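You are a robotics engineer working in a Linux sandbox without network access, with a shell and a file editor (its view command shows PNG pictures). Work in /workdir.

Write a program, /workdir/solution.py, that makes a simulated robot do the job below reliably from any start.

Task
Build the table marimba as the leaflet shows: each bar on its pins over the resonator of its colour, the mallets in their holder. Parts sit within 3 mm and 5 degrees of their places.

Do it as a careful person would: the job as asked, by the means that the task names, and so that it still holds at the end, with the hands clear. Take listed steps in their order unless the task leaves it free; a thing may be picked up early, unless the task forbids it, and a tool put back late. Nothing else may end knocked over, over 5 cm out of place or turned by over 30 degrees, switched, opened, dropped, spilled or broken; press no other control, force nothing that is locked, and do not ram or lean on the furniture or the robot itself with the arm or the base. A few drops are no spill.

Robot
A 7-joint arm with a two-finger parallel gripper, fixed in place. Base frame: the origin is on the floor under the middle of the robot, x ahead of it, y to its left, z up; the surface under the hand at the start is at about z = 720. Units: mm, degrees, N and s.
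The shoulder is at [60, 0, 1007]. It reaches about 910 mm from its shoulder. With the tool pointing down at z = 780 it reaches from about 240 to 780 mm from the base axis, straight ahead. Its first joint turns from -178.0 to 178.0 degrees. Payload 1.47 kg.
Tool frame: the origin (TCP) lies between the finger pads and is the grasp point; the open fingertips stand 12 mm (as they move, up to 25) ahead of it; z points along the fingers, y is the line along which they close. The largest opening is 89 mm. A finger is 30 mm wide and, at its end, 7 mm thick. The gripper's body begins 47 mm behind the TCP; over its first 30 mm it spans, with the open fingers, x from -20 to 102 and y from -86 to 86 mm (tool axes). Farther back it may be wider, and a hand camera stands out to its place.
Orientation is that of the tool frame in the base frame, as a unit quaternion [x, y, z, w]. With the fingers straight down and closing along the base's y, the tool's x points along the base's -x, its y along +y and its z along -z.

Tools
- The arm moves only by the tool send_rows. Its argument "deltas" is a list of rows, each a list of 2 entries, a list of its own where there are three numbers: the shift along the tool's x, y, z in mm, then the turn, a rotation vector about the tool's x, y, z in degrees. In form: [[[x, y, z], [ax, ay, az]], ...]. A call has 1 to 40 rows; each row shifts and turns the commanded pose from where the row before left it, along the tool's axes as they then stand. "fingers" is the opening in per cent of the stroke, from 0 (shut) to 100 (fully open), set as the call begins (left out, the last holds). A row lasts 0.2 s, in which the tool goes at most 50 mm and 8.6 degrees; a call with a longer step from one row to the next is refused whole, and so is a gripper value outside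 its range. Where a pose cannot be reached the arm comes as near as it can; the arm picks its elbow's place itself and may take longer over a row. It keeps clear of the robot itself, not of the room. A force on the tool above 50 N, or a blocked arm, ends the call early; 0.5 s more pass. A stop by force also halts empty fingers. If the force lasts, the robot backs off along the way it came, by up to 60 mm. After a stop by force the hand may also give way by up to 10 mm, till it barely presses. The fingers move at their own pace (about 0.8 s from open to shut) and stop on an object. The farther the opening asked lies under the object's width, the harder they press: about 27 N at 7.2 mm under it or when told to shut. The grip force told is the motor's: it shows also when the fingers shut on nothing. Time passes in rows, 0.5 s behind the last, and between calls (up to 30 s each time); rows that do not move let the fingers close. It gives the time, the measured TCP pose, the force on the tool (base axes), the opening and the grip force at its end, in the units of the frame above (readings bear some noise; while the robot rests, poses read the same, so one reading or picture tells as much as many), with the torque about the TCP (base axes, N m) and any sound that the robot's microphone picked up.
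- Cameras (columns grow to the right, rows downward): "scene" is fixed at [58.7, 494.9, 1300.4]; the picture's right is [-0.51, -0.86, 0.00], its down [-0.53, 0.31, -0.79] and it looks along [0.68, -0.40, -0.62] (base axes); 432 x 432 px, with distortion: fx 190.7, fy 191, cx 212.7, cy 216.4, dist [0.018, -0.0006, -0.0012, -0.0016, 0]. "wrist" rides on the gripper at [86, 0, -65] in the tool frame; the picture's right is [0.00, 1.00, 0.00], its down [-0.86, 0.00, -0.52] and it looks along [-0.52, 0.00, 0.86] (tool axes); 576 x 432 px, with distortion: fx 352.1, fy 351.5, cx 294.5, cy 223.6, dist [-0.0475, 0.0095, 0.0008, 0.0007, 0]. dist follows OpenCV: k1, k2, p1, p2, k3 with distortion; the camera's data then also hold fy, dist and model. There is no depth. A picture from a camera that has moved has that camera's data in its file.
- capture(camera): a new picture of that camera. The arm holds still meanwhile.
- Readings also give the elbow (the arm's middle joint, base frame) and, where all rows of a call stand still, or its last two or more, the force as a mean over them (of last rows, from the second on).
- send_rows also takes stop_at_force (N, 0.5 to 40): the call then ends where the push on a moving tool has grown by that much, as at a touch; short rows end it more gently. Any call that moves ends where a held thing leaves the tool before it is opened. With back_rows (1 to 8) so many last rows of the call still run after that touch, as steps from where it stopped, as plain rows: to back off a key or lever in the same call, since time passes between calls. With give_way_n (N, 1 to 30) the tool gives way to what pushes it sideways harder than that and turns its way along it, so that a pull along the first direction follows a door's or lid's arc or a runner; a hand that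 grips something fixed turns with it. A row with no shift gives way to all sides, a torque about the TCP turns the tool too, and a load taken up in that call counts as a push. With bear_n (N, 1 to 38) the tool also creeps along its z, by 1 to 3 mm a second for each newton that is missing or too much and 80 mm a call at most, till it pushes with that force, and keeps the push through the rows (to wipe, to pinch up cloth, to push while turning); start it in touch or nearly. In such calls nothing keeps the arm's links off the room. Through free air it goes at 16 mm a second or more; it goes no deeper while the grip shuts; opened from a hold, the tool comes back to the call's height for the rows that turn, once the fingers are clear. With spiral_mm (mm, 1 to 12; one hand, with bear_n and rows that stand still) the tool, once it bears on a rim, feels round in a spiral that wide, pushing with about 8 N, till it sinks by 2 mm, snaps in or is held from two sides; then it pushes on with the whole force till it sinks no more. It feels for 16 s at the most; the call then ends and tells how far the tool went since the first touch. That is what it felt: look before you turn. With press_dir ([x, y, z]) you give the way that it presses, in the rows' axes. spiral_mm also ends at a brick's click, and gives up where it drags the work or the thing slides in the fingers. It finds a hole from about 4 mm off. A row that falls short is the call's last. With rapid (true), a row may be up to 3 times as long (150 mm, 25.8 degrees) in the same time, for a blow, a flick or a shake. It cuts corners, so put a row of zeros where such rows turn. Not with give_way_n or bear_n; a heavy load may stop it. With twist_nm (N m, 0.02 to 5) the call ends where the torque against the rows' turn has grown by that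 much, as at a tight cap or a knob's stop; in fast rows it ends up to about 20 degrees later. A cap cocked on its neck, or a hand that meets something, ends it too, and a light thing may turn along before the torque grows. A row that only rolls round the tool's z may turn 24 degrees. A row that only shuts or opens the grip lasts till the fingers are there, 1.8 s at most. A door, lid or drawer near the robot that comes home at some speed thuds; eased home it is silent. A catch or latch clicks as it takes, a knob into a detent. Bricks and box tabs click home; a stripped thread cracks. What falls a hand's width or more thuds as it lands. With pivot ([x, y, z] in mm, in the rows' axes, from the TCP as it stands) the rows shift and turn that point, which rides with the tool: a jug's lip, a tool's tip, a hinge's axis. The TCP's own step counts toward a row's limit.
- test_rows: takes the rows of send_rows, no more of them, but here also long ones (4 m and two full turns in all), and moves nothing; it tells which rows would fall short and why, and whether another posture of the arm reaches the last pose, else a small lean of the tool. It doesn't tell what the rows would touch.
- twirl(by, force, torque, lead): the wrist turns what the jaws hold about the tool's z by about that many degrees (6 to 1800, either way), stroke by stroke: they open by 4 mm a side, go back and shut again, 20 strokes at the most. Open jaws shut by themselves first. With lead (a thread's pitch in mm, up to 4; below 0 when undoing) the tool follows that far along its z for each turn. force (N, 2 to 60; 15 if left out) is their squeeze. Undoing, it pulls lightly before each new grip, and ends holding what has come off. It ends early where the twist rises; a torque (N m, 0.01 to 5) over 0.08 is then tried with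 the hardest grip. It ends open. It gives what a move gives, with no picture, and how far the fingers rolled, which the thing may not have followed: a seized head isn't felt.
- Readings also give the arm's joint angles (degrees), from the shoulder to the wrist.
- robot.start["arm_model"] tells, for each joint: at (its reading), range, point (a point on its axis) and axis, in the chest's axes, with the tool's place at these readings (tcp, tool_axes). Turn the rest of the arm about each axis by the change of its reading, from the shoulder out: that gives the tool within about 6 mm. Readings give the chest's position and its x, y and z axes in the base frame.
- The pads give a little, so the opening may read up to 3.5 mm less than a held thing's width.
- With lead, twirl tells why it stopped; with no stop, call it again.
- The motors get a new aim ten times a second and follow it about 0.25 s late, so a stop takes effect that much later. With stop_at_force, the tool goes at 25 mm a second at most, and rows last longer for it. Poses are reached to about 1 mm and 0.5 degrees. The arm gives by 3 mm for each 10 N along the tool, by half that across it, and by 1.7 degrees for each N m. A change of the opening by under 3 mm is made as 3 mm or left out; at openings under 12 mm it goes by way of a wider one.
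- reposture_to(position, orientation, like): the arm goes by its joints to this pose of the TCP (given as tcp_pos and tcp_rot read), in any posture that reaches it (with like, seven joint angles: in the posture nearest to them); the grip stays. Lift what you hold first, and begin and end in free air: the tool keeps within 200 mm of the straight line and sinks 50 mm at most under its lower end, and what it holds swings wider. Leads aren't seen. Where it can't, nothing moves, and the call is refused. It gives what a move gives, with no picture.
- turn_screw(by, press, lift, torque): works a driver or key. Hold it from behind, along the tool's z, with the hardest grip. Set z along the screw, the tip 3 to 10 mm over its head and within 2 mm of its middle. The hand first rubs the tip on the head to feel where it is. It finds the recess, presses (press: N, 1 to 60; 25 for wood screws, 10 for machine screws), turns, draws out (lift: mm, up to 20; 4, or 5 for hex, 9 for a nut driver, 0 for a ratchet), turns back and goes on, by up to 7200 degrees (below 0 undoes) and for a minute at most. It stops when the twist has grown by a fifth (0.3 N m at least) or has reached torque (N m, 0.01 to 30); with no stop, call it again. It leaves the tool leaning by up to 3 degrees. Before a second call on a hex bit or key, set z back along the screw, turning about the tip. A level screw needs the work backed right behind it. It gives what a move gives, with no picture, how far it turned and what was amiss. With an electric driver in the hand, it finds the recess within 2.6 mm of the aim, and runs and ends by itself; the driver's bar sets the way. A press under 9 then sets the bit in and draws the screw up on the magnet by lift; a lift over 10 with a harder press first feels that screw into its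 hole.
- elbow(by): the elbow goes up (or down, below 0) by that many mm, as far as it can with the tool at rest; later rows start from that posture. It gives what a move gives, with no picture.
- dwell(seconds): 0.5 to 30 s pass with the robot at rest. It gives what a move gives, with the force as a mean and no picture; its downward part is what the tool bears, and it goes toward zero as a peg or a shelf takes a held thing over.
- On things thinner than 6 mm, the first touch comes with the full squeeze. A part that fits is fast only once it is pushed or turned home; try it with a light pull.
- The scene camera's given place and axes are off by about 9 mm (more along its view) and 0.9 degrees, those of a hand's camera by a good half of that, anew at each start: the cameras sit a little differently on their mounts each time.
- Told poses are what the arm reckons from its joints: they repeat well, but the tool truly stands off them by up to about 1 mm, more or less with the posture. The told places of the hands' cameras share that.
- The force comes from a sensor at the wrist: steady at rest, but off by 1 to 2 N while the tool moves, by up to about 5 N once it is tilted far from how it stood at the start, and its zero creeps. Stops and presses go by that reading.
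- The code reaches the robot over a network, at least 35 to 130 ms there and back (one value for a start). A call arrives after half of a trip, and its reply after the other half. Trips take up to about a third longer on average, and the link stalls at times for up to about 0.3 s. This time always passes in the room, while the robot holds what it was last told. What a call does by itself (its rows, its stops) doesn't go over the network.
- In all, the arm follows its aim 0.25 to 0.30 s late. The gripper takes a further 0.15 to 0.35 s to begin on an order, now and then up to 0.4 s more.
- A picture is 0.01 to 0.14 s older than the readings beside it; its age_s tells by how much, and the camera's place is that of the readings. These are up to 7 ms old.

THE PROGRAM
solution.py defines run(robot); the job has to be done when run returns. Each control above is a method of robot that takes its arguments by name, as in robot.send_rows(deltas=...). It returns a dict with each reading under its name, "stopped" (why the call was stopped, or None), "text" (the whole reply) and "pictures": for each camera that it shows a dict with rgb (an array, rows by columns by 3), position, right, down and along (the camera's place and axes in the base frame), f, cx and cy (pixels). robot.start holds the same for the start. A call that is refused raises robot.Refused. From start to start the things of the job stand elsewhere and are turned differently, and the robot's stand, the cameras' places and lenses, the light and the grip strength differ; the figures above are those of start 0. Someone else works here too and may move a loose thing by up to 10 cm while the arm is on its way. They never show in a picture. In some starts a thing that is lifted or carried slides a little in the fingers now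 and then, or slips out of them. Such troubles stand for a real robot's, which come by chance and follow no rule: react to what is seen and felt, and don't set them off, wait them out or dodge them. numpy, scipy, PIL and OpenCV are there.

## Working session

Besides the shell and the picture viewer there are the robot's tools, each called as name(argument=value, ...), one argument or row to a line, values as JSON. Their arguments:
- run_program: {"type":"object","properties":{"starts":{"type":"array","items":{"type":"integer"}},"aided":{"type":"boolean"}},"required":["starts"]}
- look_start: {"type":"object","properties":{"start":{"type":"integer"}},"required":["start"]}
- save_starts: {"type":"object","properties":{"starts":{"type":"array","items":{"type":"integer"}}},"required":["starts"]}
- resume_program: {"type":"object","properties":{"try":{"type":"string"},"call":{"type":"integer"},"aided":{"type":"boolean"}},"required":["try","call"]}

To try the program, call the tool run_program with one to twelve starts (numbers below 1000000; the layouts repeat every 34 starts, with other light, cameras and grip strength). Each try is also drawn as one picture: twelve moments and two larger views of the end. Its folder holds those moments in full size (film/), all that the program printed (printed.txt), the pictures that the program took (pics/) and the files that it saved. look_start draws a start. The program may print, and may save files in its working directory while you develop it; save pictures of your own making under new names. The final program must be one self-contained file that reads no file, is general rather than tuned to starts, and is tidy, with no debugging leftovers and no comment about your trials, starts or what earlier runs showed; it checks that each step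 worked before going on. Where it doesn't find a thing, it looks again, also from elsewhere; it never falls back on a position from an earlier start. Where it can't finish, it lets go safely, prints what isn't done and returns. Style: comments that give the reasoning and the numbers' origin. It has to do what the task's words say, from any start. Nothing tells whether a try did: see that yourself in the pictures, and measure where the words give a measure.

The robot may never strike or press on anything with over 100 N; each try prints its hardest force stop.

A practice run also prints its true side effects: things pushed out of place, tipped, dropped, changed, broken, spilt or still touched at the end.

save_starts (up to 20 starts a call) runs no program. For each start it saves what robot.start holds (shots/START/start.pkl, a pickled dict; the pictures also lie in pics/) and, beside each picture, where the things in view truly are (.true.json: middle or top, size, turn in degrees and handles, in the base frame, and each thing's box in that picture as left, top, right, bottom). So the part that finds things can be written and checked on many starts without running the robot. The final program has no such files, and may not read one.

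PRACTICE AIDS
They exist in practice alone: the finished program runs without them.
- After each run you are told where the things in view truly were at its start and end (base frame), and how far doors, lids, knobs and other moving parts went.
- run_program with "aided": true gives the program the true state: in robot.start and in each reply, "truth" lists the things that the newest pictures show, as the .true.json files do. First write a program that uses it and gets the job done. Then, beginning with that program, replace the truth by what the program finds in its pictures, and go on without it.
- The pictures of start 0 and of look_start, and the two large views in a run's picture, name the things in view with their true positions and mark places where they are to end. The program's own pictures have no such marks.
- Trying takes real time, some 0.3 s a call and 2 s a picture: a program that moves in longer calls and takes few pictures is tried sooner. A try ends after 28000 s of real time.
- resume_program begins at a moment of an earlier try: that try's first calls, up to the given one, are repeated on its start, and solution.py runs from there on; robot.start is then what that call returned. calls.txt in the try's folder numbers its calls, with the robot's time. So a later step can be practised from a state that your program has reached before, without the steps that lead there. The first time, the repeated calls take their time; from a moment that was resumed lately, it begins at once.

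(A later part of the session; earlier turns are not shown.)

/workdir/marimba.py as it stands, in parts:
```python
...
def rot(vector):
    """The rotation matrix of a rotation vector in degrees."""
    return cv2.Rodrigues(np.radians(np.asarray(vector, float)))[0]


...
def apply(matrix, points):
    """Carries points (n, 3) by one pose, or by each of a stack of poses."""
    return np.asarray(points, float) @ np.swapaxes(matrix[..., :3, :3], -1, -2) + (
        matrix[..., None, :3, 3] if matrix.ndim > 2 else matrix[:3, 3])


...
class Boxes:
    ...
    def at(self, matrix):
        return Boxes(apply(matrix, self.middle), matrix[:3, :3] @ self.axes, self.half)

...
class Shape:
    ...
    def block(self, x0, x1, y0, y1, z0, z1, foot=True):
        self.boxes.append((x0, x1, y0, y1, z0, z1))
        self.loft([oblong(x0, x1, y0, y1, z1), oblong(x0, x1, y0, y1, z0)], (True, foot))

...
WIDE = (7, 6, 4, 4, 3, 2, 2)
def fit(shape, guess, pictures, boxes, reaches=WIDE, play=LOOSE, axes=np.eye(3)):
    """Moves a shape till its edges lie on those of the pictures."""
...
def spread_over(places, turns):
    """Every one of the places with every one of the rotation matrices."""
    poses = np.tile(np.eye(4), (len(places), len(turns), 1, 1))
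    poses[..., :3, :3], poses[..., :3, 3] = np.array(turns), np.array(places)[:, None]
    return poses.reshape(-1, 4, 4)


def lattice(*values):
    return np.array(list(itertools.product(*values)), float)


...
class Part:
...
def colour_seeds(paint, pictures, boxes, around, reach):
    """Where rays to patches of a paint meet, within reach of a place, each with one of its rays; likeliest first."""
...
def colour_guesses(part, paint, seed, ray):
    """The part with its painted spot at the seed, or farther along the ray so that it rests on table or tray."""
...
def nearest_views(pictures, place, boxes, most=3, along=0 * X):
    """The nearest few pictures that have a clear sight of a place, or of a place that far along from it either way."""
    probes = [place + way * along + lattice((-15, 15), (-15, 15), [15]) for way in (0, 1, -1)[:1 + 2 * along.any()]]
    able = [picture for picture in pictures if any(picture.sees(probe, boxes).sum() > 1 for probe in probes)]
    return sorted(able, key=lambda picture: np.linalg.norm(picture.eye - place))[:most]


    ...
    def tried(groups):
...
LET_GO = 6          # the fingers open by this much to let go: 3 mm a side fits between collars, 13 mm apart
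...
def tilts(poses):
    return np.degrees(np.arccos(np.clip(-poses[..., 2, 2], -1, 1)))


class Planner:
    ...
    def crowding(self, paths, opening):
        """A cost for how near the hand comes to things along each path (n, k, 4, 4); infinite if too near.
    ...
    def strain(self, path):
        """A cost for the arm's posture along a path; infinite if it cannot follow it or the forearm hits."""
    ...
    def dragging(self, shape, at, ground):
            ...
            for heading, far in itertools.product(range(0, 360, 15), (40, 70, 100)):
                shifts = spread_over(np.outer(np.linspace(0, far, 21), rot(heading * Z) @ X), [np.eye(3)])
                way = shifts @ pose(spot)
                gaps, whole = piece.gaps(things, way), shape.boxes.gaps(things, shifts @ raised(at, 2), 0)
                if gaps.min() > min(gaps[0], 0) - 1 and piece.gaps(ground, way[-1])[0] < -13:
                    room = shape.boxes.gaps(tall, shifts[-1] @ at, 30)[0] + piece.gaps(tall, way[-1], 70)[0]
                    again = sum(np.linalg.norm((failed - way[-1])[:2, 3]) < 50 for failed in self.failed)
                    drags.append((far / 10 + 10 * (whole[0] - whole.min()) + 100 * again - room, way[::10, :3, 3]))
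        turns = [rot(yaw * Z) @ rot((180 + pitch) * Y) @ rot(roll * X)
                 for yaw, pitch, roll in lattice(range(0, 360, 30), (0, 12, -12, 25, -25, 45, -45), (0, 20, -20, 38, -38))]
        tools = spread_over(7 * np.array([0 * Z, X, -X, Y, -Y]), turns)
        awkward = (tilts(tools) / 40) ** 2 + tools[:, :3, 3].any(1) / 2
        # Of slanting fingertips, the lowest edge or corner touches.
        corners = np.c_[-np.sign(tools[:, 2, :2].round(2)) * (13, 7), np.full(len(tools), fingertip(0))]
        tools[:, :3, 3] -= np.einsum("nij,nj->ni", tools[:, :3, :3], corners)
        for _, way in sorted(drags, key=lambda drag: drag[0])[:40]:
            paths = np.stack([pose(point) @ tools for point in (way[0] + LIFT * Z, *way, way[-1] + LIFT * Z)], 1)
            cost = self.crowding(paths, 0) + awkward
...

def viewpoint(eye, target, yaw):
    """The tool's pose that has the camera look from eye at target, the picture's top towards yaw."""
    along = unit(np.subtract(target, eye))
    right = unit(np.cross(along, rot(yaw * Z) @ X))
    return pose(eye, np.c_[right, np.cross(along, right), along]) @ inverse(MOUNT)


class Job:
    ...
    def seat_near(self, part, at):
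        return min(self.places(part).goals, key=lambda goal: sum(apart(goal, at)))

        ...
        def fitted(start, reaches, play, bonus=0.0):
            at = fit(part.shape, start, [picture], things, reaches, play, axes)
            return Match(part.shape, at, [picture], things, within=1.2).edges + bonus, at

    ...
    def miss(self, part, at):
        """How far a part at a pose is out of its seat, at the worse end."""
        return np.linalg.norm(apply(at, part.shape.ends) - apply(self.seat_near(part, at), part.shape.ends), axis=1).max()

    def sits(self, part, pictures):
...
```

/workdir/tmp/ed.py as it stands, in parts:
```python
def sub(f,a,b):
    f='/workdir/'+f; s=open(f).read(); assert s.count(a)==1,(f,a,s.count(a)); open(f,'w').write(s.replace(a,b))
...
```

```bash
cd /workdir; cat build.sh; sed -n 1,215p src/c_seeing.py | head -215; sed -n '/^def spread_over/,$p' src/c_seeing.py; sed -n '/shape.paint(colour, \[end \* 7\]/,/a strip of felt/p' src/b_shapes.py
```

```text
#!/bin/bash
cd /workdir; cat src/[a-z]_*.py > ${1:-marimba.py}
# ------------------------------------------------------------------------------------------------ seeing

# The wrist camera's place on the tool, as in the task; its axes are right, down and along.
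MOUNT = pose((86.25, 0, -64.65), rot(-31.12 * Y) @ rot(90 * Z))

# Per paint: hue in degrees, its tolerance, the range of saturation and the range of brightness.
TINTS = {"red": (1, 6, 0.4, 1, 0.28, 1), "orange": (32, 5, 0.45, 1, 0.5, 1), "yellow": (54, 6, 0.4, 1, 0.45, 1),
         "green": (110, 26, 0.25, 1, 0.2, 1), "teal": (176, 14, 0.3, 1, 0.25, 1), "blue": (232, 17, 0.25, 1, 0.18, 1),
         "purple": (288, 18, 0.22, 1, 0.18, 1), "rosewood": (11, 7, 0.25, 0.9, 0.07, 0.78),
         "mahogany": (25, 5, 0.35, 0.7, 0.4, 1), "pale": (44, 14, 0.12, 0.75, 0.3, 1),
         "felt": (2, 7, 0.45, 0.9, 0.35, 0.85), "black": (0, 360, 0, 1, 0, 0.3), "grey": (0, 360, 0, 0.18, 0.3, 1),
         "paper": (0, 360, 0, 0.15, 0.55, 1)}


def facing(points, normals, eye):
    """The cosine between each normal and the way to the eye, or to each of several eyes."""
    distance = np.sqrt((eye ** 2).sum(-1, keepdims=True) - 2 * eye @ points.T + (points ** 2).sum(1))
    return (eye @ normals.T - (points * normals).sum(1)) / distance


def edges_showing(edges, eye):
    """Which edge samples face the eye. A face seen all but edge on blurs its two edges into one: they are left out."""
    one, other = facing(edges[:, :3], edges[:, 6:9], eye), facing(edges[:, :3], edges[:, 9:12], eye)
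    sharp = (np.maximum(one, other) > edges[:, 13]) & (abs(np.minimum(one, other) - 0.03) > 0.025)
    return np.where(edges[:, 12] > 0, one * other < 0, sharp)


def spots_showing(spots, eye):
    return facing(spots[:, :3], spots[:, 3:6], eye) > 0.25


def told_pose(data):
    axes = np.c_[data["right"], data["down"], data["along"]]
    return pose(data["position"], Rotation.from_matrix(axes).as_matrix())


class Picture:
    """A picture of the wrist camera. mount is its told pose on the tool, mount_error its true pose in the told one."""

    def __init__(self, data, opening, mount, mount_error):
        self.rgb = np.asarray(data["rgb"], np.float32)
        self.focal = np.array([data["f"], data.get("fy", data["f"])])
        self.centre = np.array([data["cx"], data["cy"]])
        self.dist = np.array(data.get("dist", np.zeros(5)), float)
        self.size = np.array(self.rgb.shape[1::-1])
        self.told = told_pose(data)
        self.tool = self.told @ inverse(mount)
        self.camera = self.told @ mount_error
        self.fingers = finger_boxes(opening).grown(0.8).at(self.tool)
        self._paints = self._slopes = None

    @property
    def eye(self):
        return self.camera[:3, 3]

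    def project(self, points):
        """Pixels of points, and which of them lie in the picture."""
        x, y, depth = (self.camera[:3, :3].T @ (points - self.eye).reshape(-1, 3).T).astype(np.float32)
        x, y = x / np.maximum(depth, 1), y / np.maximum(depth, 1)
        k1, k2, p1, p2, k3, fx, fy, cx, cy = np.r_[self.dist, self.focal, self.centre].tolist()
        r2 = np.minimum(x * x + y * y, 2)
        gain = 1 + r2 * (k1 + r2 * (k2 + r2 * k3)) + 2 * p1 * y + 2 * p2 * x
        column, row = (x * gain + p2 * r2) * fx + cx, (y * gain + p1 * r2) * fy + cy
        inside = (depth > 20) & (column > 3) & (row > 3) & (column < self.size[0] - 4) & (row < self.size[1] - 4)
        return np.c_[column, row].reshape(*points.shape[:-1], 2), inside.reshape(points.shape[:-1])

    def rays(self, pixels):
        matrix = np.array([[self.focal[0], 0, self.centre[0]], [0, self.focal[1], self.centre[1]], [0, 0, 1]])
        flat = cv2.undistortPoints(np.asarray(pixels, float).reshape(-1, 1, 2), matrix, self.dist)[:, 0]
        return unit(np.c_[flat, np.ones(len(flat))] @ self.camera[:3, :3].T)

    def sees(self, points, boxes):
        return self.project(points)[1] & ~Boxes.join([boxes, self.fingers]).hide(self.eye, points)

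    def clear_down_to(self, height, boxes):
        """The pixels through which the camera sees down to a height, worked out on an 8 pixel grid."""
        columns, rows = np.meshgrid(*(np.arange(4, size, 8) for size in self.size))
        rays = self.rays(np.c_[columns.ravel(), rows.ravel()])
        ends = self.eye + rays * np.clip((height - self.eye[2]) / np.minimum(rays[:, 2:], -0.1), 1, None)
        clear = ~Boxes.join([boxes, self.fingers]).hide(self.eye, ends).reshape(columns.shape)
        return cv2.resize(clear.astype(np.uint8), tuple(self.size), interpolation=cv2.INTER_NEAREST) > 0

    @property
    def paints(self):
        """Per paint, a map of how well each pixel agrees with it, from 0 to 1."""
        if self._paints is None:
            hue, saturation, value = cv2.split(cv2.cvtColor(cv2.GaussianBlur(self.rgb / 255, (0, 0), 0.8),
                                                            cv2.COLOR_RGB2HSV))
            maps = []
            for name in PAINTS:
                middle, width, s0, s1, v0, v1 = TINTS[name]
                off = np.maximum(abs((hue - middle + 180) % 360 - 180) - width, 0) / 3
                if name == "orange":        # shade turns it towards red, and glare towards yellow
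                    off[(saturation > 0.72) & (value > 0.45) & (hue > 19) & (hue < middle)] = 0
                    off[(value > 0.985) & (hue > middle) & (hue < 53)] = 0
                off += (np.maximum(np.where(value > 0.985, s0 / 2, s0) - saturation, 0) +
                        np.maximum(saturation - s1, 0)) / 0.1
                off += (np.maximum(v0 - value, 0) + np.maximum(value - v1, 0)) / 0.1
                maps.append(np.exp(-off * off).astype(np.float16))
            self._paints = np.array(maps)
        return self._paints

    @property
    def slopes(self):
        """Per direction (8 of them), a map of how much the colour steps that way within about 3 pixels."""
        if self._slopes is None:
            soft = cv2.GaussianBlur(self.rgb, (0, 0), 1.0)
            across, down = (cv2.Sobel(soft, cv2.CV_32F, *order, scale=1 / 8) for order in ((1, 0), (0, 1)))
            xx, xy, yy = ((one * other).sum(2) for one, other in ((across, across), (across, down), (down, down)))
            strength = np.minimum(np.sqrt(xx + yy) / 16, 1)
            way = np.arctan2(2 * xy, xx - yy) / 2
            self._slopes = np.array([cv2.GaussianBlur(cv2.dilate(strength * np.cos(way - np.pi * k / 8) ** 8,
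                                                                 np.ones((3, 3))), (0, 0), 1.5)
                                     for k in range(8)], np.float16)
        return self._slopes

    def edge_points(self, edges, at, boxes):
        """Of a shape's edge samples, those in sight: their index, pixel and normal in the picture."""
        points = apply(at, edges[:, :3])
        index = np.nonzero(edges_showing(edges, apply(inverse(at), self.eye)))[0]
        index = index[self.sees(points[index], boxes)]
        pixels = self.project(points[index])[0]
        tangents = unit(self.project(points[index] + edges[index, 3:6] @ at[:3, :3].T)[0] - pixels)
        return index, pixels, tangents[:, ::-1] * (1, -1)

    def find_edges(self, pixels, normals, reach):
        """Along each normal, the offset to the best colour step within reach pixels (nan if there is none)."""
        if not len(pixels):
            return np.zeros(0)
        steps = np.arange(-reach - 1, reach + 1.01, 0.5)
        line = pixels[:, None] + steps[:, None] * normals[:, None]
        aside = normals[:, None, ::-1] * (1, -1)
        profile = sum(cv2.remap(self.rgb, (line + k * aside).astype(np.float32), None, cv2.INTER_CUBIC,
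                                borderMode=cv2.BORDER_REPLICATE) for k in (-1, 0, 1)) / 3
        # Steps are taken relative to the brightness, so that edges in shade count as well.
        slope = np.linalg.norm(profile[:, 2:] - profile[:, :-2], axis=2)
        contrast = slope[:, 1:-1] / (0.35 + profile[:, 2:-2].max(2) / 255)
        peak = (slope[:, 1:-1] >= slope[:, 2:]) & (slope[:, 1:-1] >= slope[:, :-2]) & (contrast > 9)
        merit = peak * np.minimum(contrast, 40) * np.exp(-(steps[2:-2] / reach) ** 2)
        rows, best = np.arange(len(pixels)), merit.argmax(1)
        before, top, after = (slope[rows, best + k] for k in range(3))
        offset = steps[best + 2] + 0.25 * (before - after) / np.minimum(before - 2 * top + after, -1e-6)
        return np.where(merit.max(1) > 0, offset, np.nan)

    def measure(self, shape, at, boxes, reach):
        """Edge samples found in the picture: their places, how far off each is (pixels), and how that
        changes as the point moves (pixels per mm, base axes)."""
        index, pixels, normals = self.edge_points(shape.edges, at, boxes)
        offset = self.find_edges(pixels, normals, reach)
        found = np.isfinite(offset)
        points = apply(at, shape.edges[index[found], :3])
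        local = (points - self.eye) @ self.camera[:3, :3]
        scaled = normals[found] * self.focal / local[:, 2:]
        change = np.c_[scaled, -(scaled * local[:, :2]).sum(1) / local[:, 2]] @ self.camera[:3, :3].T
        return points, offset[found], change


def pose_rows(points, change, origin, axes=np.eye(3)):
    """How edge offsets change with a shift (mm) and a turn (degrees) about origin, both along axes."""
    return np.c_[change @ axes, np.radians(np.cross(points - origin, change)) @ axes]


def robust_step(rows, offsets, reach, stiffness, pull):
    """A Gauss-Newton step that heeds outliers little; a prior of that stiffness pulls it towards pull."""
    step = np.zeros(rows.shape[1])
    for scale in (0.7, 0.4, 0.25):
        weight = 1 / (1 + ((offsets - rows @ step) / (scale * reach)) ** 2)
        step = np.linalg.solve(rows.T @ (rows * weight[:, None]) + np.diag(stiffness),
                               rows.T @ (weight * offsets) + stiffness * pull)
    return step


LOOSE = (8, 8, 8, 10, 10, 10)               # how far a pose may stray from its guess: mm along, degrees about
LEVEL = (8, 8, 2, 0.05, 0.05, 5)            # the same for a thing that stands on the table
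FINE = (3, 2, 2)                            # search widths in pixels, one per round, from a good guess
WIDE = (7, 6, 4, 4, 3, 2, 2)


def fit(shape, guess, pictures, boxes, reaches=WIDE, play=LOOSE, axes=np.eye(3)):
    """Moves a shape till its edges lie on those of the pictures."""
    at = guess
    for reach in reaches:
        hiding = Boxes.join([boxes, shape.boxes.at(at)])
        points, offsets, change = (np.concatenate(part) for part in
                                   zip(*(picture.measure(shape, at, hiding, reach) for picture in pictures)))
        pull = (np.array(difference(at, guess)) @ axes).ravel()
        step = robust_step(pose_rows(points, change, at[:3, 3], axes), offsets, reach,
                           1 / np.square(play, dtype=float), pull)
        at = nudge(at, axes @ step[:3], axes @ step[3:])
    return at


class Match:
    """How well pictures bear out a shape at a pose: shares of its edges and paints that are found."""

    def __init__(self, shape, at, pictures, boxes, within=1.0):
        hiding = Boxes.join([boxes, shape.boxes.at(at)])
        hits, edges, agreement, names = [], [], [], []
        points = apply(at, shape.spots[:, :3])
        for picture in pictures:
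            index, pixels, normals = picture.edge_points(shape.edges, at, hiding)
            hits.append(np.nan_to_num(abs(picture.find_edges(pixels, normals, 2)), nan=9) < within)
            edges.append(shape.edges[index])
            showing = spots_showing(shape.spots, apply(inverse(at), picture.eye))
            index = np.nonzero(showing & picture.sees(points, hiding))[0]
            column, row = np.rint(picture.project(points[index])[0]).astype(int).T
            names.append(shape.spots[index, 6].astype(int))
            agreement.append(picture.paints[names[-1], row, column].astype(float))
        hits, edges, agreement, names = (np.concatenate(part) for part in (hits, edges, agreement, names))
        self.count = len(hits)
        self.edges = hits.sum() / (len(hits) + 4)
        # A part that is long in x fits nearly as well when slid along itself; only the edges across its ends tell.
        across_ends = (abs(edges[:, 0]) > shape.corners[-1, 0] - 18) & (abs(edges[:, 3]) < 0.9)
        self.ends = hits[across_ends].sum() / (across_ends.sum() + 3)
        # The shape's first paint is the one that tells it from others; out of sight, it counts as doubtful.
def spread_over(places, turns):
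    """Every one of the places with every one of the rotation matrices."""
    poses = np.tile(np.eye(4), (len(places), len(turns), 1, 1))
    poses[..., :3, :3], poses[..., :3, 3] = np.array(turns), np.array(places)[:, None]
    return poses.reshape(-1, 4, 4)


def lattice(*values):
    return np.array(list(itertools.product(*values)), float)


def find_frame(picture, near, reach, yaws):
    """The frame's pose as one picture has it, looked for within reach of a pose, and its Match."""
    steps = np.arange(-reach, reach + 1, 4.0)
    search = Search(FRAME, [picture], NOTHING, TABLE_Z + RACK_TOP)
    guesses = spread_over(near[:3, 3] + lattice(steps, steps, [0]), [rot(yaw * Z) @ near[:3, :3] for yaw in yaws])
    fits = [fit(FRAME, guess, [picture], NOTHING, play=(10, 10, 10, 0.7, 0.7, 2))
            for guess in search.best(guesses, (3, 3, 5, 0, 0, 1), keep=3)[0]]
    return max(((at, Match(FRAME, at, [picture], NOTHING)) for at in fits), key=lambda pair: pair[1].score)


def calibrate(at, pictures):
    """Fits the frame's pose and the camera's seat on its mount together, to pictures from several sides.

    Each told camera pose may be off by itself too, by up to a millimetre. The mount is off by about 5 mm
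    and half a degree, as the task says: too far for the edge search, so each picture is first lined up
    with the frame by itself. Gives the pose and the mount's error, or None.
    """
    used, own, mount_error = [], [], np.eye(4)
    for picture in pictures:
        picture.camera = picture.told
        seen_at, match = find_frame(picture, at, 24, [0])
        if match.edges > 0.75 and match.count > 80:
            error = inverse(picture.told) @ at @ inverse(seen_at) @ picture.told
            used.append(picture)
            own.append(np.r_[error[:3, 3], rot_vector(error[:3, :3])])
    if len(used) < 3:
        return None
    own = np.array(own)
    play = np.r_[20, 20, 5, 0.002, 0.002, 5, 8, 8, 8, 1, 1, 1, np.tile([0.4] * 3 + [0.07] * 3, len(used))]
    for reach in (4, 4, 3, 3, 2, 2):
        rows, offsets = [], []
        for k, picture in enumerate(used):
            picture.camera = picture.told @ pose(own[k, :3], rot(own[k, 3:])) @ mount_error
            points, offset, change = picture.measure(FRAME, at, FRAME.boxes.at(at), reach)
            row = np.zeros((len(points), len(play)))
            row[:, :6] = pose_rows(points, change, at[:3, 3])
            row[:, 6:12] = row[:, 12 + 6 * k:18 + 6 * k] = -pose_rows(points, change, picture.eye,
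                                                                      picture.camera[:3, :3])
            rows.append(row)
            offsets.append(offset)
        pull = -np.r_[0, 0, at[2, 3] - TABLE_Z, rot_vector(at[:3, :3])[:2], 0,
                      mount_error[:3, 3], rot_vector(mount_error[:3, :3]), own.ravel()]
        step = robust_step(np.vstack(rows), np.concatenate(offsets), reach, 1 / play ** 2, pull)
        at = nudge(at, step[:3], step[3:6])
        mount_error = mount_error @ pose(step[6:9], rot(step[9:12]))
        own += step[12:].reshape(-1, 6)
    for picture in pictures:
        if picture not in used:
            picture.camera = picture.told @ mount_error
    return (at, mount_error) if Match(FRAME, at, used, NOTHING).edges > 0.8 else None
        shape.paint(colour, [end * 7], (-8, 0, 8), [side * 6], side * Z)
        shape.paint(colour, [end * 7], [side * 14], [0], side * Y)
        shape.paint("rosewood", (end * 21, end * (half - 7)), (-8, 8), [side * 6], side * Z)
        shape.paint("rosewood", (end * 21, end * (half - 7)), [side * 14], [0], side * Y)
    shape.length, shape.ends = 2 * half, np.outer((hole, -hole), X)
    return shape.done()


PIN = 19.0      # how far a pin stands out of its rail


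def rail_shape():
    """Lies along x; the origin is the middle of the wood."""
    shape = Shape(8)
    shape.block(-184, 184, -7, 7, -7, 7)
    shape.loop(oblong(-151, 151, -4, 4, 7.6))       # a strip of felt
```

```bash
cd /workdir; awk 'length>120{print FILENAME":"FNR": "$0}' src/*.py; python -m pyflakes --version; python -m pycodestyle --version; python -m pylint --version
```

```text
src/d_finding.py:210:         found = tried([(colour_guesses(part, paint, seed, ray), nearest_views(pictures, seed, boxes), (4, 4, 4, 6, 6, 6))
src/d_finding.py:221:     places = {"rail": [(-168, -5, 7), (-210, -5, 7)], "panel": [(-124, -5, 24)], "mallet": [(15, -430, 147), (-55, -430, 147)]}
src/f_grips.py:143:         bent_back = max(0.0, abs(joints[0, 4]) - 90)        # with its wrist bent back, the arm can hardly raise the hand
src/f_grips.py:175:             trial[able] = self.crowding(paths, width + LET_GO) + (tilts(tools[able]) / 40) ** 2 + (height > 0) + height / 8
src/f_grips.py:203:                 key = np.r_[path[0, :3, 3] / 12, path[0, :3, :3].ravel() * 20].round().tobytes()    # near poses share it
src/f_grips.py:234:                  for yaw, pitch, roll in lattice(range(0, 360, 30), (0, 12, -12, 25, -25, 45, -45), (0, 20, -20, 38, -38))]
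src/g_job.py:5: SURVEY = [((-80, 330, 450), (-60, 350, 20), 0), ((-10, 430, 400), (-30, 360, 20), 70), ((-30, 230, 370), (0, 60, 110), 90),
src/g_job.py:6:           ((-130, 0, 390), (20, 0, 110), 135), ((-110, 0, 410), (-150, 0, 20), 0), ((-30, -230, 370), (0, -60, 110), -90),
src/g_job.py:9: INSPECTION = [((-60, 200, 400), (0, 50, 130), 60), ((-175, 0, 370), (-15, 0, 110), 135), ((-60, -250, 420), (0, -90, 130), -60)]
src/g_job.py:153:         """Looks for a part where it was last, then all over from ever new places, and closely at traces of its paint."""
src/g_job.py:310:         remote = np.linalg.norm(apply(self.tray, spots) - part.at[:3, 3], axis=1) + 2 * np.maximum(abs(spots[:, 1]) - 440, 0)
src/g_job.py:313:             lying = spread_over([spot + (0.7 - part.shape.corners[0, 0]) * Z], [rot(yaw * Z) @ rot(-90 * Y) for yaw in yaws])
src/g_job.py:325:         ground = apply(at, lattice([part.shape.corners[0, 0]], range(-24, 25, 6), range(-int(part.shape.length) - 10, 20, 6)))
src/g_job.py:444:         fits = [fitted(guess, (6,) + WIDE[2:] if part.kind in ("resonator", "bar", "rail") else (12, 9) + WIDE, firm, 0.07),
src/g_job.py:604:         return np.linalg.norm(apply(at, part.shape.ends) - apply(self.seat_near(part, at), part.shape.ends), axis=1).max()
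python3.13: No module named pyflakes
python3.13: No module named pycodestyle
python3.13: No module named pylint
```

```bash
cd /workdir/tmp; export OMP_NUM_THREADS=1 OPENBLAS_NUM_THREADS=1; cat > e1.py <<'E'
from ed import *
sub('src/d_finding.py','''        found = tried([(colour_guesses(part, paint, seed, ray), nearest_views(pictures, seed, boxes), (4, 4, 4, 6, 6, 6))
                       for seed, ray in colour_seeds(paint, pictures, boxes, around, reach)])''','''        found = tried([(colour_guesses(part, paint, seed, ray), nearest_views(pictures, seed, boxes),
                        (4, 4, 4, 6, 6, 6)) for seed, ray in colour_seeds(paint, pictures, boxes, around, reach)])''')
sub('src/d_finding.py','''[(-124, -5, 24)], "mallet"''','''[(-124, -5, 24)],
              "mallet"''')
sub('src/f_grips.py','''# with its wrist bent back, the arm can hardly raise the hand''','''# with the wrist bent back, the hand can hardly rise''')
sub('src/f_grips.py','''            trial[able] = self.crowding(paths, width + LET_GO) + (tilts(tools[able]) / 40) ** 2 + (height > 0) + height / 8
''','''            trial[able] = self.crowding(paths, width + LET_GO) + (tilts(tools[able]) / 40) ** 2
            trial += (height > 0) + height / 8
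''')
sub('src/f_grips.py','''                key = np.r_[path[0, :3, 3] / 12, path[0, :3, :3].ravel() * 20].round().tobytes()    # near poses share it
''','''                key = np.r_[path[0, :3, 3] / 12, path[0, :3, :3].ravel() * 20].round().tobytes()    # near poses: one
'''.replace("    # near poses: one","").replace("                key =","                # Poses within some 12 mm and 3 degrees of each other share their strain.\n                key ="))
sub('src/f_grips.py','''        turns = [rot(yaw * Z) @ rot((180 + pitch) * Y) @ rot(roll * X)
                 for yaw, pitch, roll in lattice(range(0, 360, 30), (0, 12, -12, 25, -25, 45, -45), (0, 20, -20, 38, -38))]''','''        turns = [rot(yaw * Z) @ rot((180 + pitch) * Y) @ rot(roll * X) for yaw, pitch, roll in
                 lattice(range(0, 360, 30), (0, 12, -12, 25, -25, 45, -45), (0, 20, -20, 38, -38))]''')
block('src/g_job.py','SURVEY = [','def viewpoint','''SURVEY = [((-80, 330, 450), (-60, 350, 20), 0), ((-10, 430, 400), (-30, 360, 20), 70),
          ((-30, 230, 370), (0, 60, 110), 90), ((-130, 0, 390), (20, 0, 110), 135),
          ((-110, 0, 410), (-150, 0, 20), 0), ((-30, -230, 370), (0, -60, 110), -90),
          ((-10, -410, 420), (-30, -340, 20), -70), ((-80, -320, 450), (-60, -340, 20), 0)]
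# The same for checking the work: from both ends and from the front.
INSPECTION = [((-60, 200, 400), (0, 50, 130), 60), ((-175, 0, 370), (-15, 0, 110), 135),
              ((-60, -250, 420), (0, -90, 130), -60)]


''')
sub('src/g_job.py','then all over from ever new places, and closely at traces of its paint','then all over from new places, and closely at traces of its paint')
sub('src/g_job.py','''        remote = np.linalg.norm(apply(self.tray, spots) - part.at[:3, 3], axis=1) + 2 * np.maximum(abs(spots[:, 1]) - 440, 0)
''','''        remote = np.linalg.norm(apply(self.tray, spots) - part.at[:3, 3], axis=1)
        remote += 2 * np.maximum(abs(spots[:, 1]) - 440, 0)
''')
sub('src/g_job.py','''            lying = spread_over([spot + (0.7 - part.shape.corners[0, 0]) * Z], [rot(yaw * Z) @ rot(-90 * Y) for yaw in yaws])
''','''            lying = spread_over([spot + (0.7 - part.shape.corners[0, 0]) * Z],
                                [rot(yaw * Z) @ rot(-90 * Y) for yaw in yaws])
''')
sub('src/g_job.py','''        ground = apply(at, lattice([part.shape.corners[0, 0]], range(-24, 25, 6), range(-int(part.shape.length) - 10, 20, 6)))
''','''        ground = apply(at, lattice([part.shape.corners[0, 0]], range(-24, 25, 6),
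                                   range(-int(part.shape.length) - 10, 20, 6)))
''')
sub('src/g_job.py','''        fits = [fitted(guess, (6,) + WIDE[2:] if part.kind in ("resonator", "bar", "rail") else (12, 9) + WIDE, firm, 0.07),
                fitted(guess, (12, 9) + WIDE, sliding)]''','''        reaches = (12, 9) + WIDE if part.kind in ("mallet", "panel") else (6,) + WIDE[2:]
        fits = [fitted(guess, reaches, firm, 0.07), fitted(guess, (12, 9) + WIDE, sliding)]''')
sub('src/g_job.py','''        return np.linalg.norm(apply(at, part.shape.ends) - apply(self.seat_near(part, at), part.shape.ends), axis=1).max()
''','''        ends = part.shape.ends
        return np.linalg.norm(apply(at, ends) - apply(self.seat_near(part, at), ends), axis=1).max()
''')
E
python e1.py; cd ..; awk 'length>120{print FILENAME":"FNR": "$0}' src/*.py; ./build.sh marimba.py; cat > tmp/lint.py <<'E'
import ast,re,collections
s=open('/workdir/marimba.py').read();t=ast.parse(s)
words=collections.Counter(re.findall(r'[A-Za-z_]\w*',re.sub(r'""".*?"""|#.*?\n','\n',s,flags=re.S)))
for n in ast.walk(t):
    if isinstance(n,(ast.FunctionDef,ast.ClassDef)) and words[n.name]<2 and not n.name.startswith('__'): print('unused',n.name)
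    if isinstance(n,ast.FunctionDef):
        st={x.id for x in ast.walk(n) if isinstance(x,ast.Name) and isinstance(x.ctx,ast.Store)}|{a.arg for a in n.args.args}
        ld={x.id for x in ast.walk(n) if isinstance(x,ast.Name) and isinstance(x.ctx,ast.Load)}
        if st-ld-{'_','self'}: print(n.name,st-ld-{'_','self'})
    if isinstance(n,ast.Attribute) and isinstance(n.ctx,ast.Store) and not any(isinstance(x,ast.Attribute) and x.attr==n.attr and isinstance(x.ctx,ast.Load) for x in ast.walk(t)): print('attr',n.attr)
for n in t.body:
    if isinstance(n,ast.Assign):
        for x in ast.walk(n):
            if isinstance(x,ast.Name) and isinstance(x.ctx,ast.Store) and words[x.id]<2: print('const',x.id)
import builtins
defined={x.id for x in ast.walk(t) if isinstance(x,ast.Name) and isinstance(x.ctx,ast.Store)}|{x.name for x in ast.walk(t) if isinstance(x,(ast.FunctionDef,ast.ClassDef,ast.ExceptHandler))}|{x.arg for x in ast.walk(t) if isinstance(x,ast.arg)}|set(dir(builtins))
print({x.id for x in ast.walk(t) if isinstance(x,ast.Name)}-defined)
E
python tmp/lint.py; sed -n '/def sight_held/,/def start_in/p' src/g_job.py
```

```text
unused run
const LEVEL
const FINE
{'Rotation', 'cv2', 'collections', 'np', 'itertools'}
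    def sight_held(self):
        """Looks at the held part and notes how it is held. Gives the picture."""
        part, picture = self.held, self.look()
        guess, things, axes = picture.tool @ inverse(self.plan.hold), self.things(), picture.tool[:3, :3]
        pad = picture.tool @ pose(14 * Z)

        def fitted(start, reaches, play, bonus=0.0):
            at = fit(part.shape, start, [picture], things, reaches, play, axes)
            return Match(part.shape, at, [picture], things, within=1.2).edges + bonus, at

        # One picture leaves depth and pitch vague, so unless it clearly says otherwise the part is as it was taken.
        firm = (0.4, 0.5, 0.4, 0.3, 0.3, 0.3)
        sliding = (6, 1, 6, 1, 8, 1)        # between flat pads it can only slide, and turn about their axis
        if part.kind == "mallet":           # a round head turns every way, but cannot slide far and still be held
            firm, sliding = (1.5, 0.5, 0.1, 3, 3, 1), (3, 0.5, 1, 8, 8, 1)
        if part.kind == "panel":            # edge on, it shows nothing of a shift along it; its weight draws it down
            firm, sliding = (0.1, 0.5, 6, 0.3, 0.1, 0.3), (0.1, 1, 6, 1, 8, 1)
        reaches = (12, 9) + WIDE if part.kind in ("mallet", "panel") else (6,) + WIDE[2:]
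        fits = [fitted(guess, reaches, firm, 0.07), fitted(guess, (12, 9) + WIDE, sliding)]
        if max(score for score, _ in fits) < 0.75 and part.kind != "panel":
            slips = spread_over(lattice(range(-12, 13, 3), [0], range(-15, 10, 3)),
                                [rot(by * Y) for by in np.arange(-40, 41, 2.5)])
            search = Search(part.shape, [picture], NOTHING, guess[2, 3])
            fits += [fitted(at, WIDE, sliding) for at in search.best(pad @ slips @ inverse(pad) @ guess, (0.7,) * 6)[0]]
        score, at = max(fits, key=lambda pair: pair[0])
        if part.kind == "panel":            # so the pads' middle is taken to stay where it was along it
            at = at @ pose((apply(inverse(at), pad[:3, 3]) - apply(inverse(guess), pad[:3, 3])) * X)
        if score > 0.55:
            self.plan = self.plan._replace(hold=inverse(at) @ picture.tool)
        return picture

    def replanned(self, places):
        """The Plan to bring the part to one of its Places as it is now held, or None."""
        grip = Grips(self.plan.width, self.plan.hold[None], np.zeros(1))
        plan = self.planner(self.held).choose(None, [grip], places)
        return plan and self.plan._replace(goal=plan.goal, drop=plan.drop)

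    def line_up(self, places):
        """Holds the part over its goal and checks that by sight. Gives the tool's pose with the part in its goal."""
        part = self.held
        # A part that is being stood up may have swung in the fingers: it gets a first look well above the frame.
        stood_up = places.final and part.kind in ("resonator", "mallet") and angle(part.origin[:3, 2], Z) > 30
        high = [raised(self.plan.goal, up) @ self.plan.hold for up in (0, places.rise + 80)]
        for higher in (80 * (stood_up and self.arm.posture(high) is not None), 0, 0, 0, 0, 0):
            before = self.plan
            self.travel(raised(before.goal, places.rise + higher) @ before.hold, before.goal @ before.hold)
            picture = self.sight_held()
            far, turned = apart(before.hold, self.plan.hold)
            if far > 3 or turned > 3:       # it has slid: the fingers may need other room now
                # Edge on, the panel does not show its new hold well enough for its slots. It has to be taken anew.
                plan = None if part.kind == "panel" else self.replanned(places)
                if plan is None:
                    raise Trouble(f"the {part.name} has slid too far in the fingers")
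                self.plan = plan
            elif not higher:
                if places.final:
                    self.track_frame([picture])
                    self.plan = self.plan._replace(goal=self.seat_near(part, self.plan.goal))
                return self.plan.goal @ self.plan.hold
        raise Trouble(f"the {part.name} keeps sliding in the fingers")

    def start_in(self, target, depth):
```

```bash
cd /workdir/tmp; export OMP_NUM_THREADS=1 OPENBLAS_NUM_THREADS=1; cat > e1.py <<'E'
from ed import *
block('src/c_seeing.py','LOOSE = (8, 8, 8','def fit(','''LOOSE = (8, 8, 8, 10, 10, 10)       # how far a pose may stray from its guess: mm along, degrees about
WIDE = (7, 6, 4, 4, 3, 2, 2)        # the edge search's reach in pixels, one per round


''')
E
python e1.py; cd ..; ./build.sh marimba.py; python tmp/lint.py; ./mk.sh; python -c "import ast;ast.parse(open('solution.py').read())"; rm -f pics/* 2>/dev/null; rm -rf tmp/src_047; cp -r src tmp/src_047
```

```text
unused run
{'collections', 'itertools', 'Rotation', 'cv2', 'np'}
```

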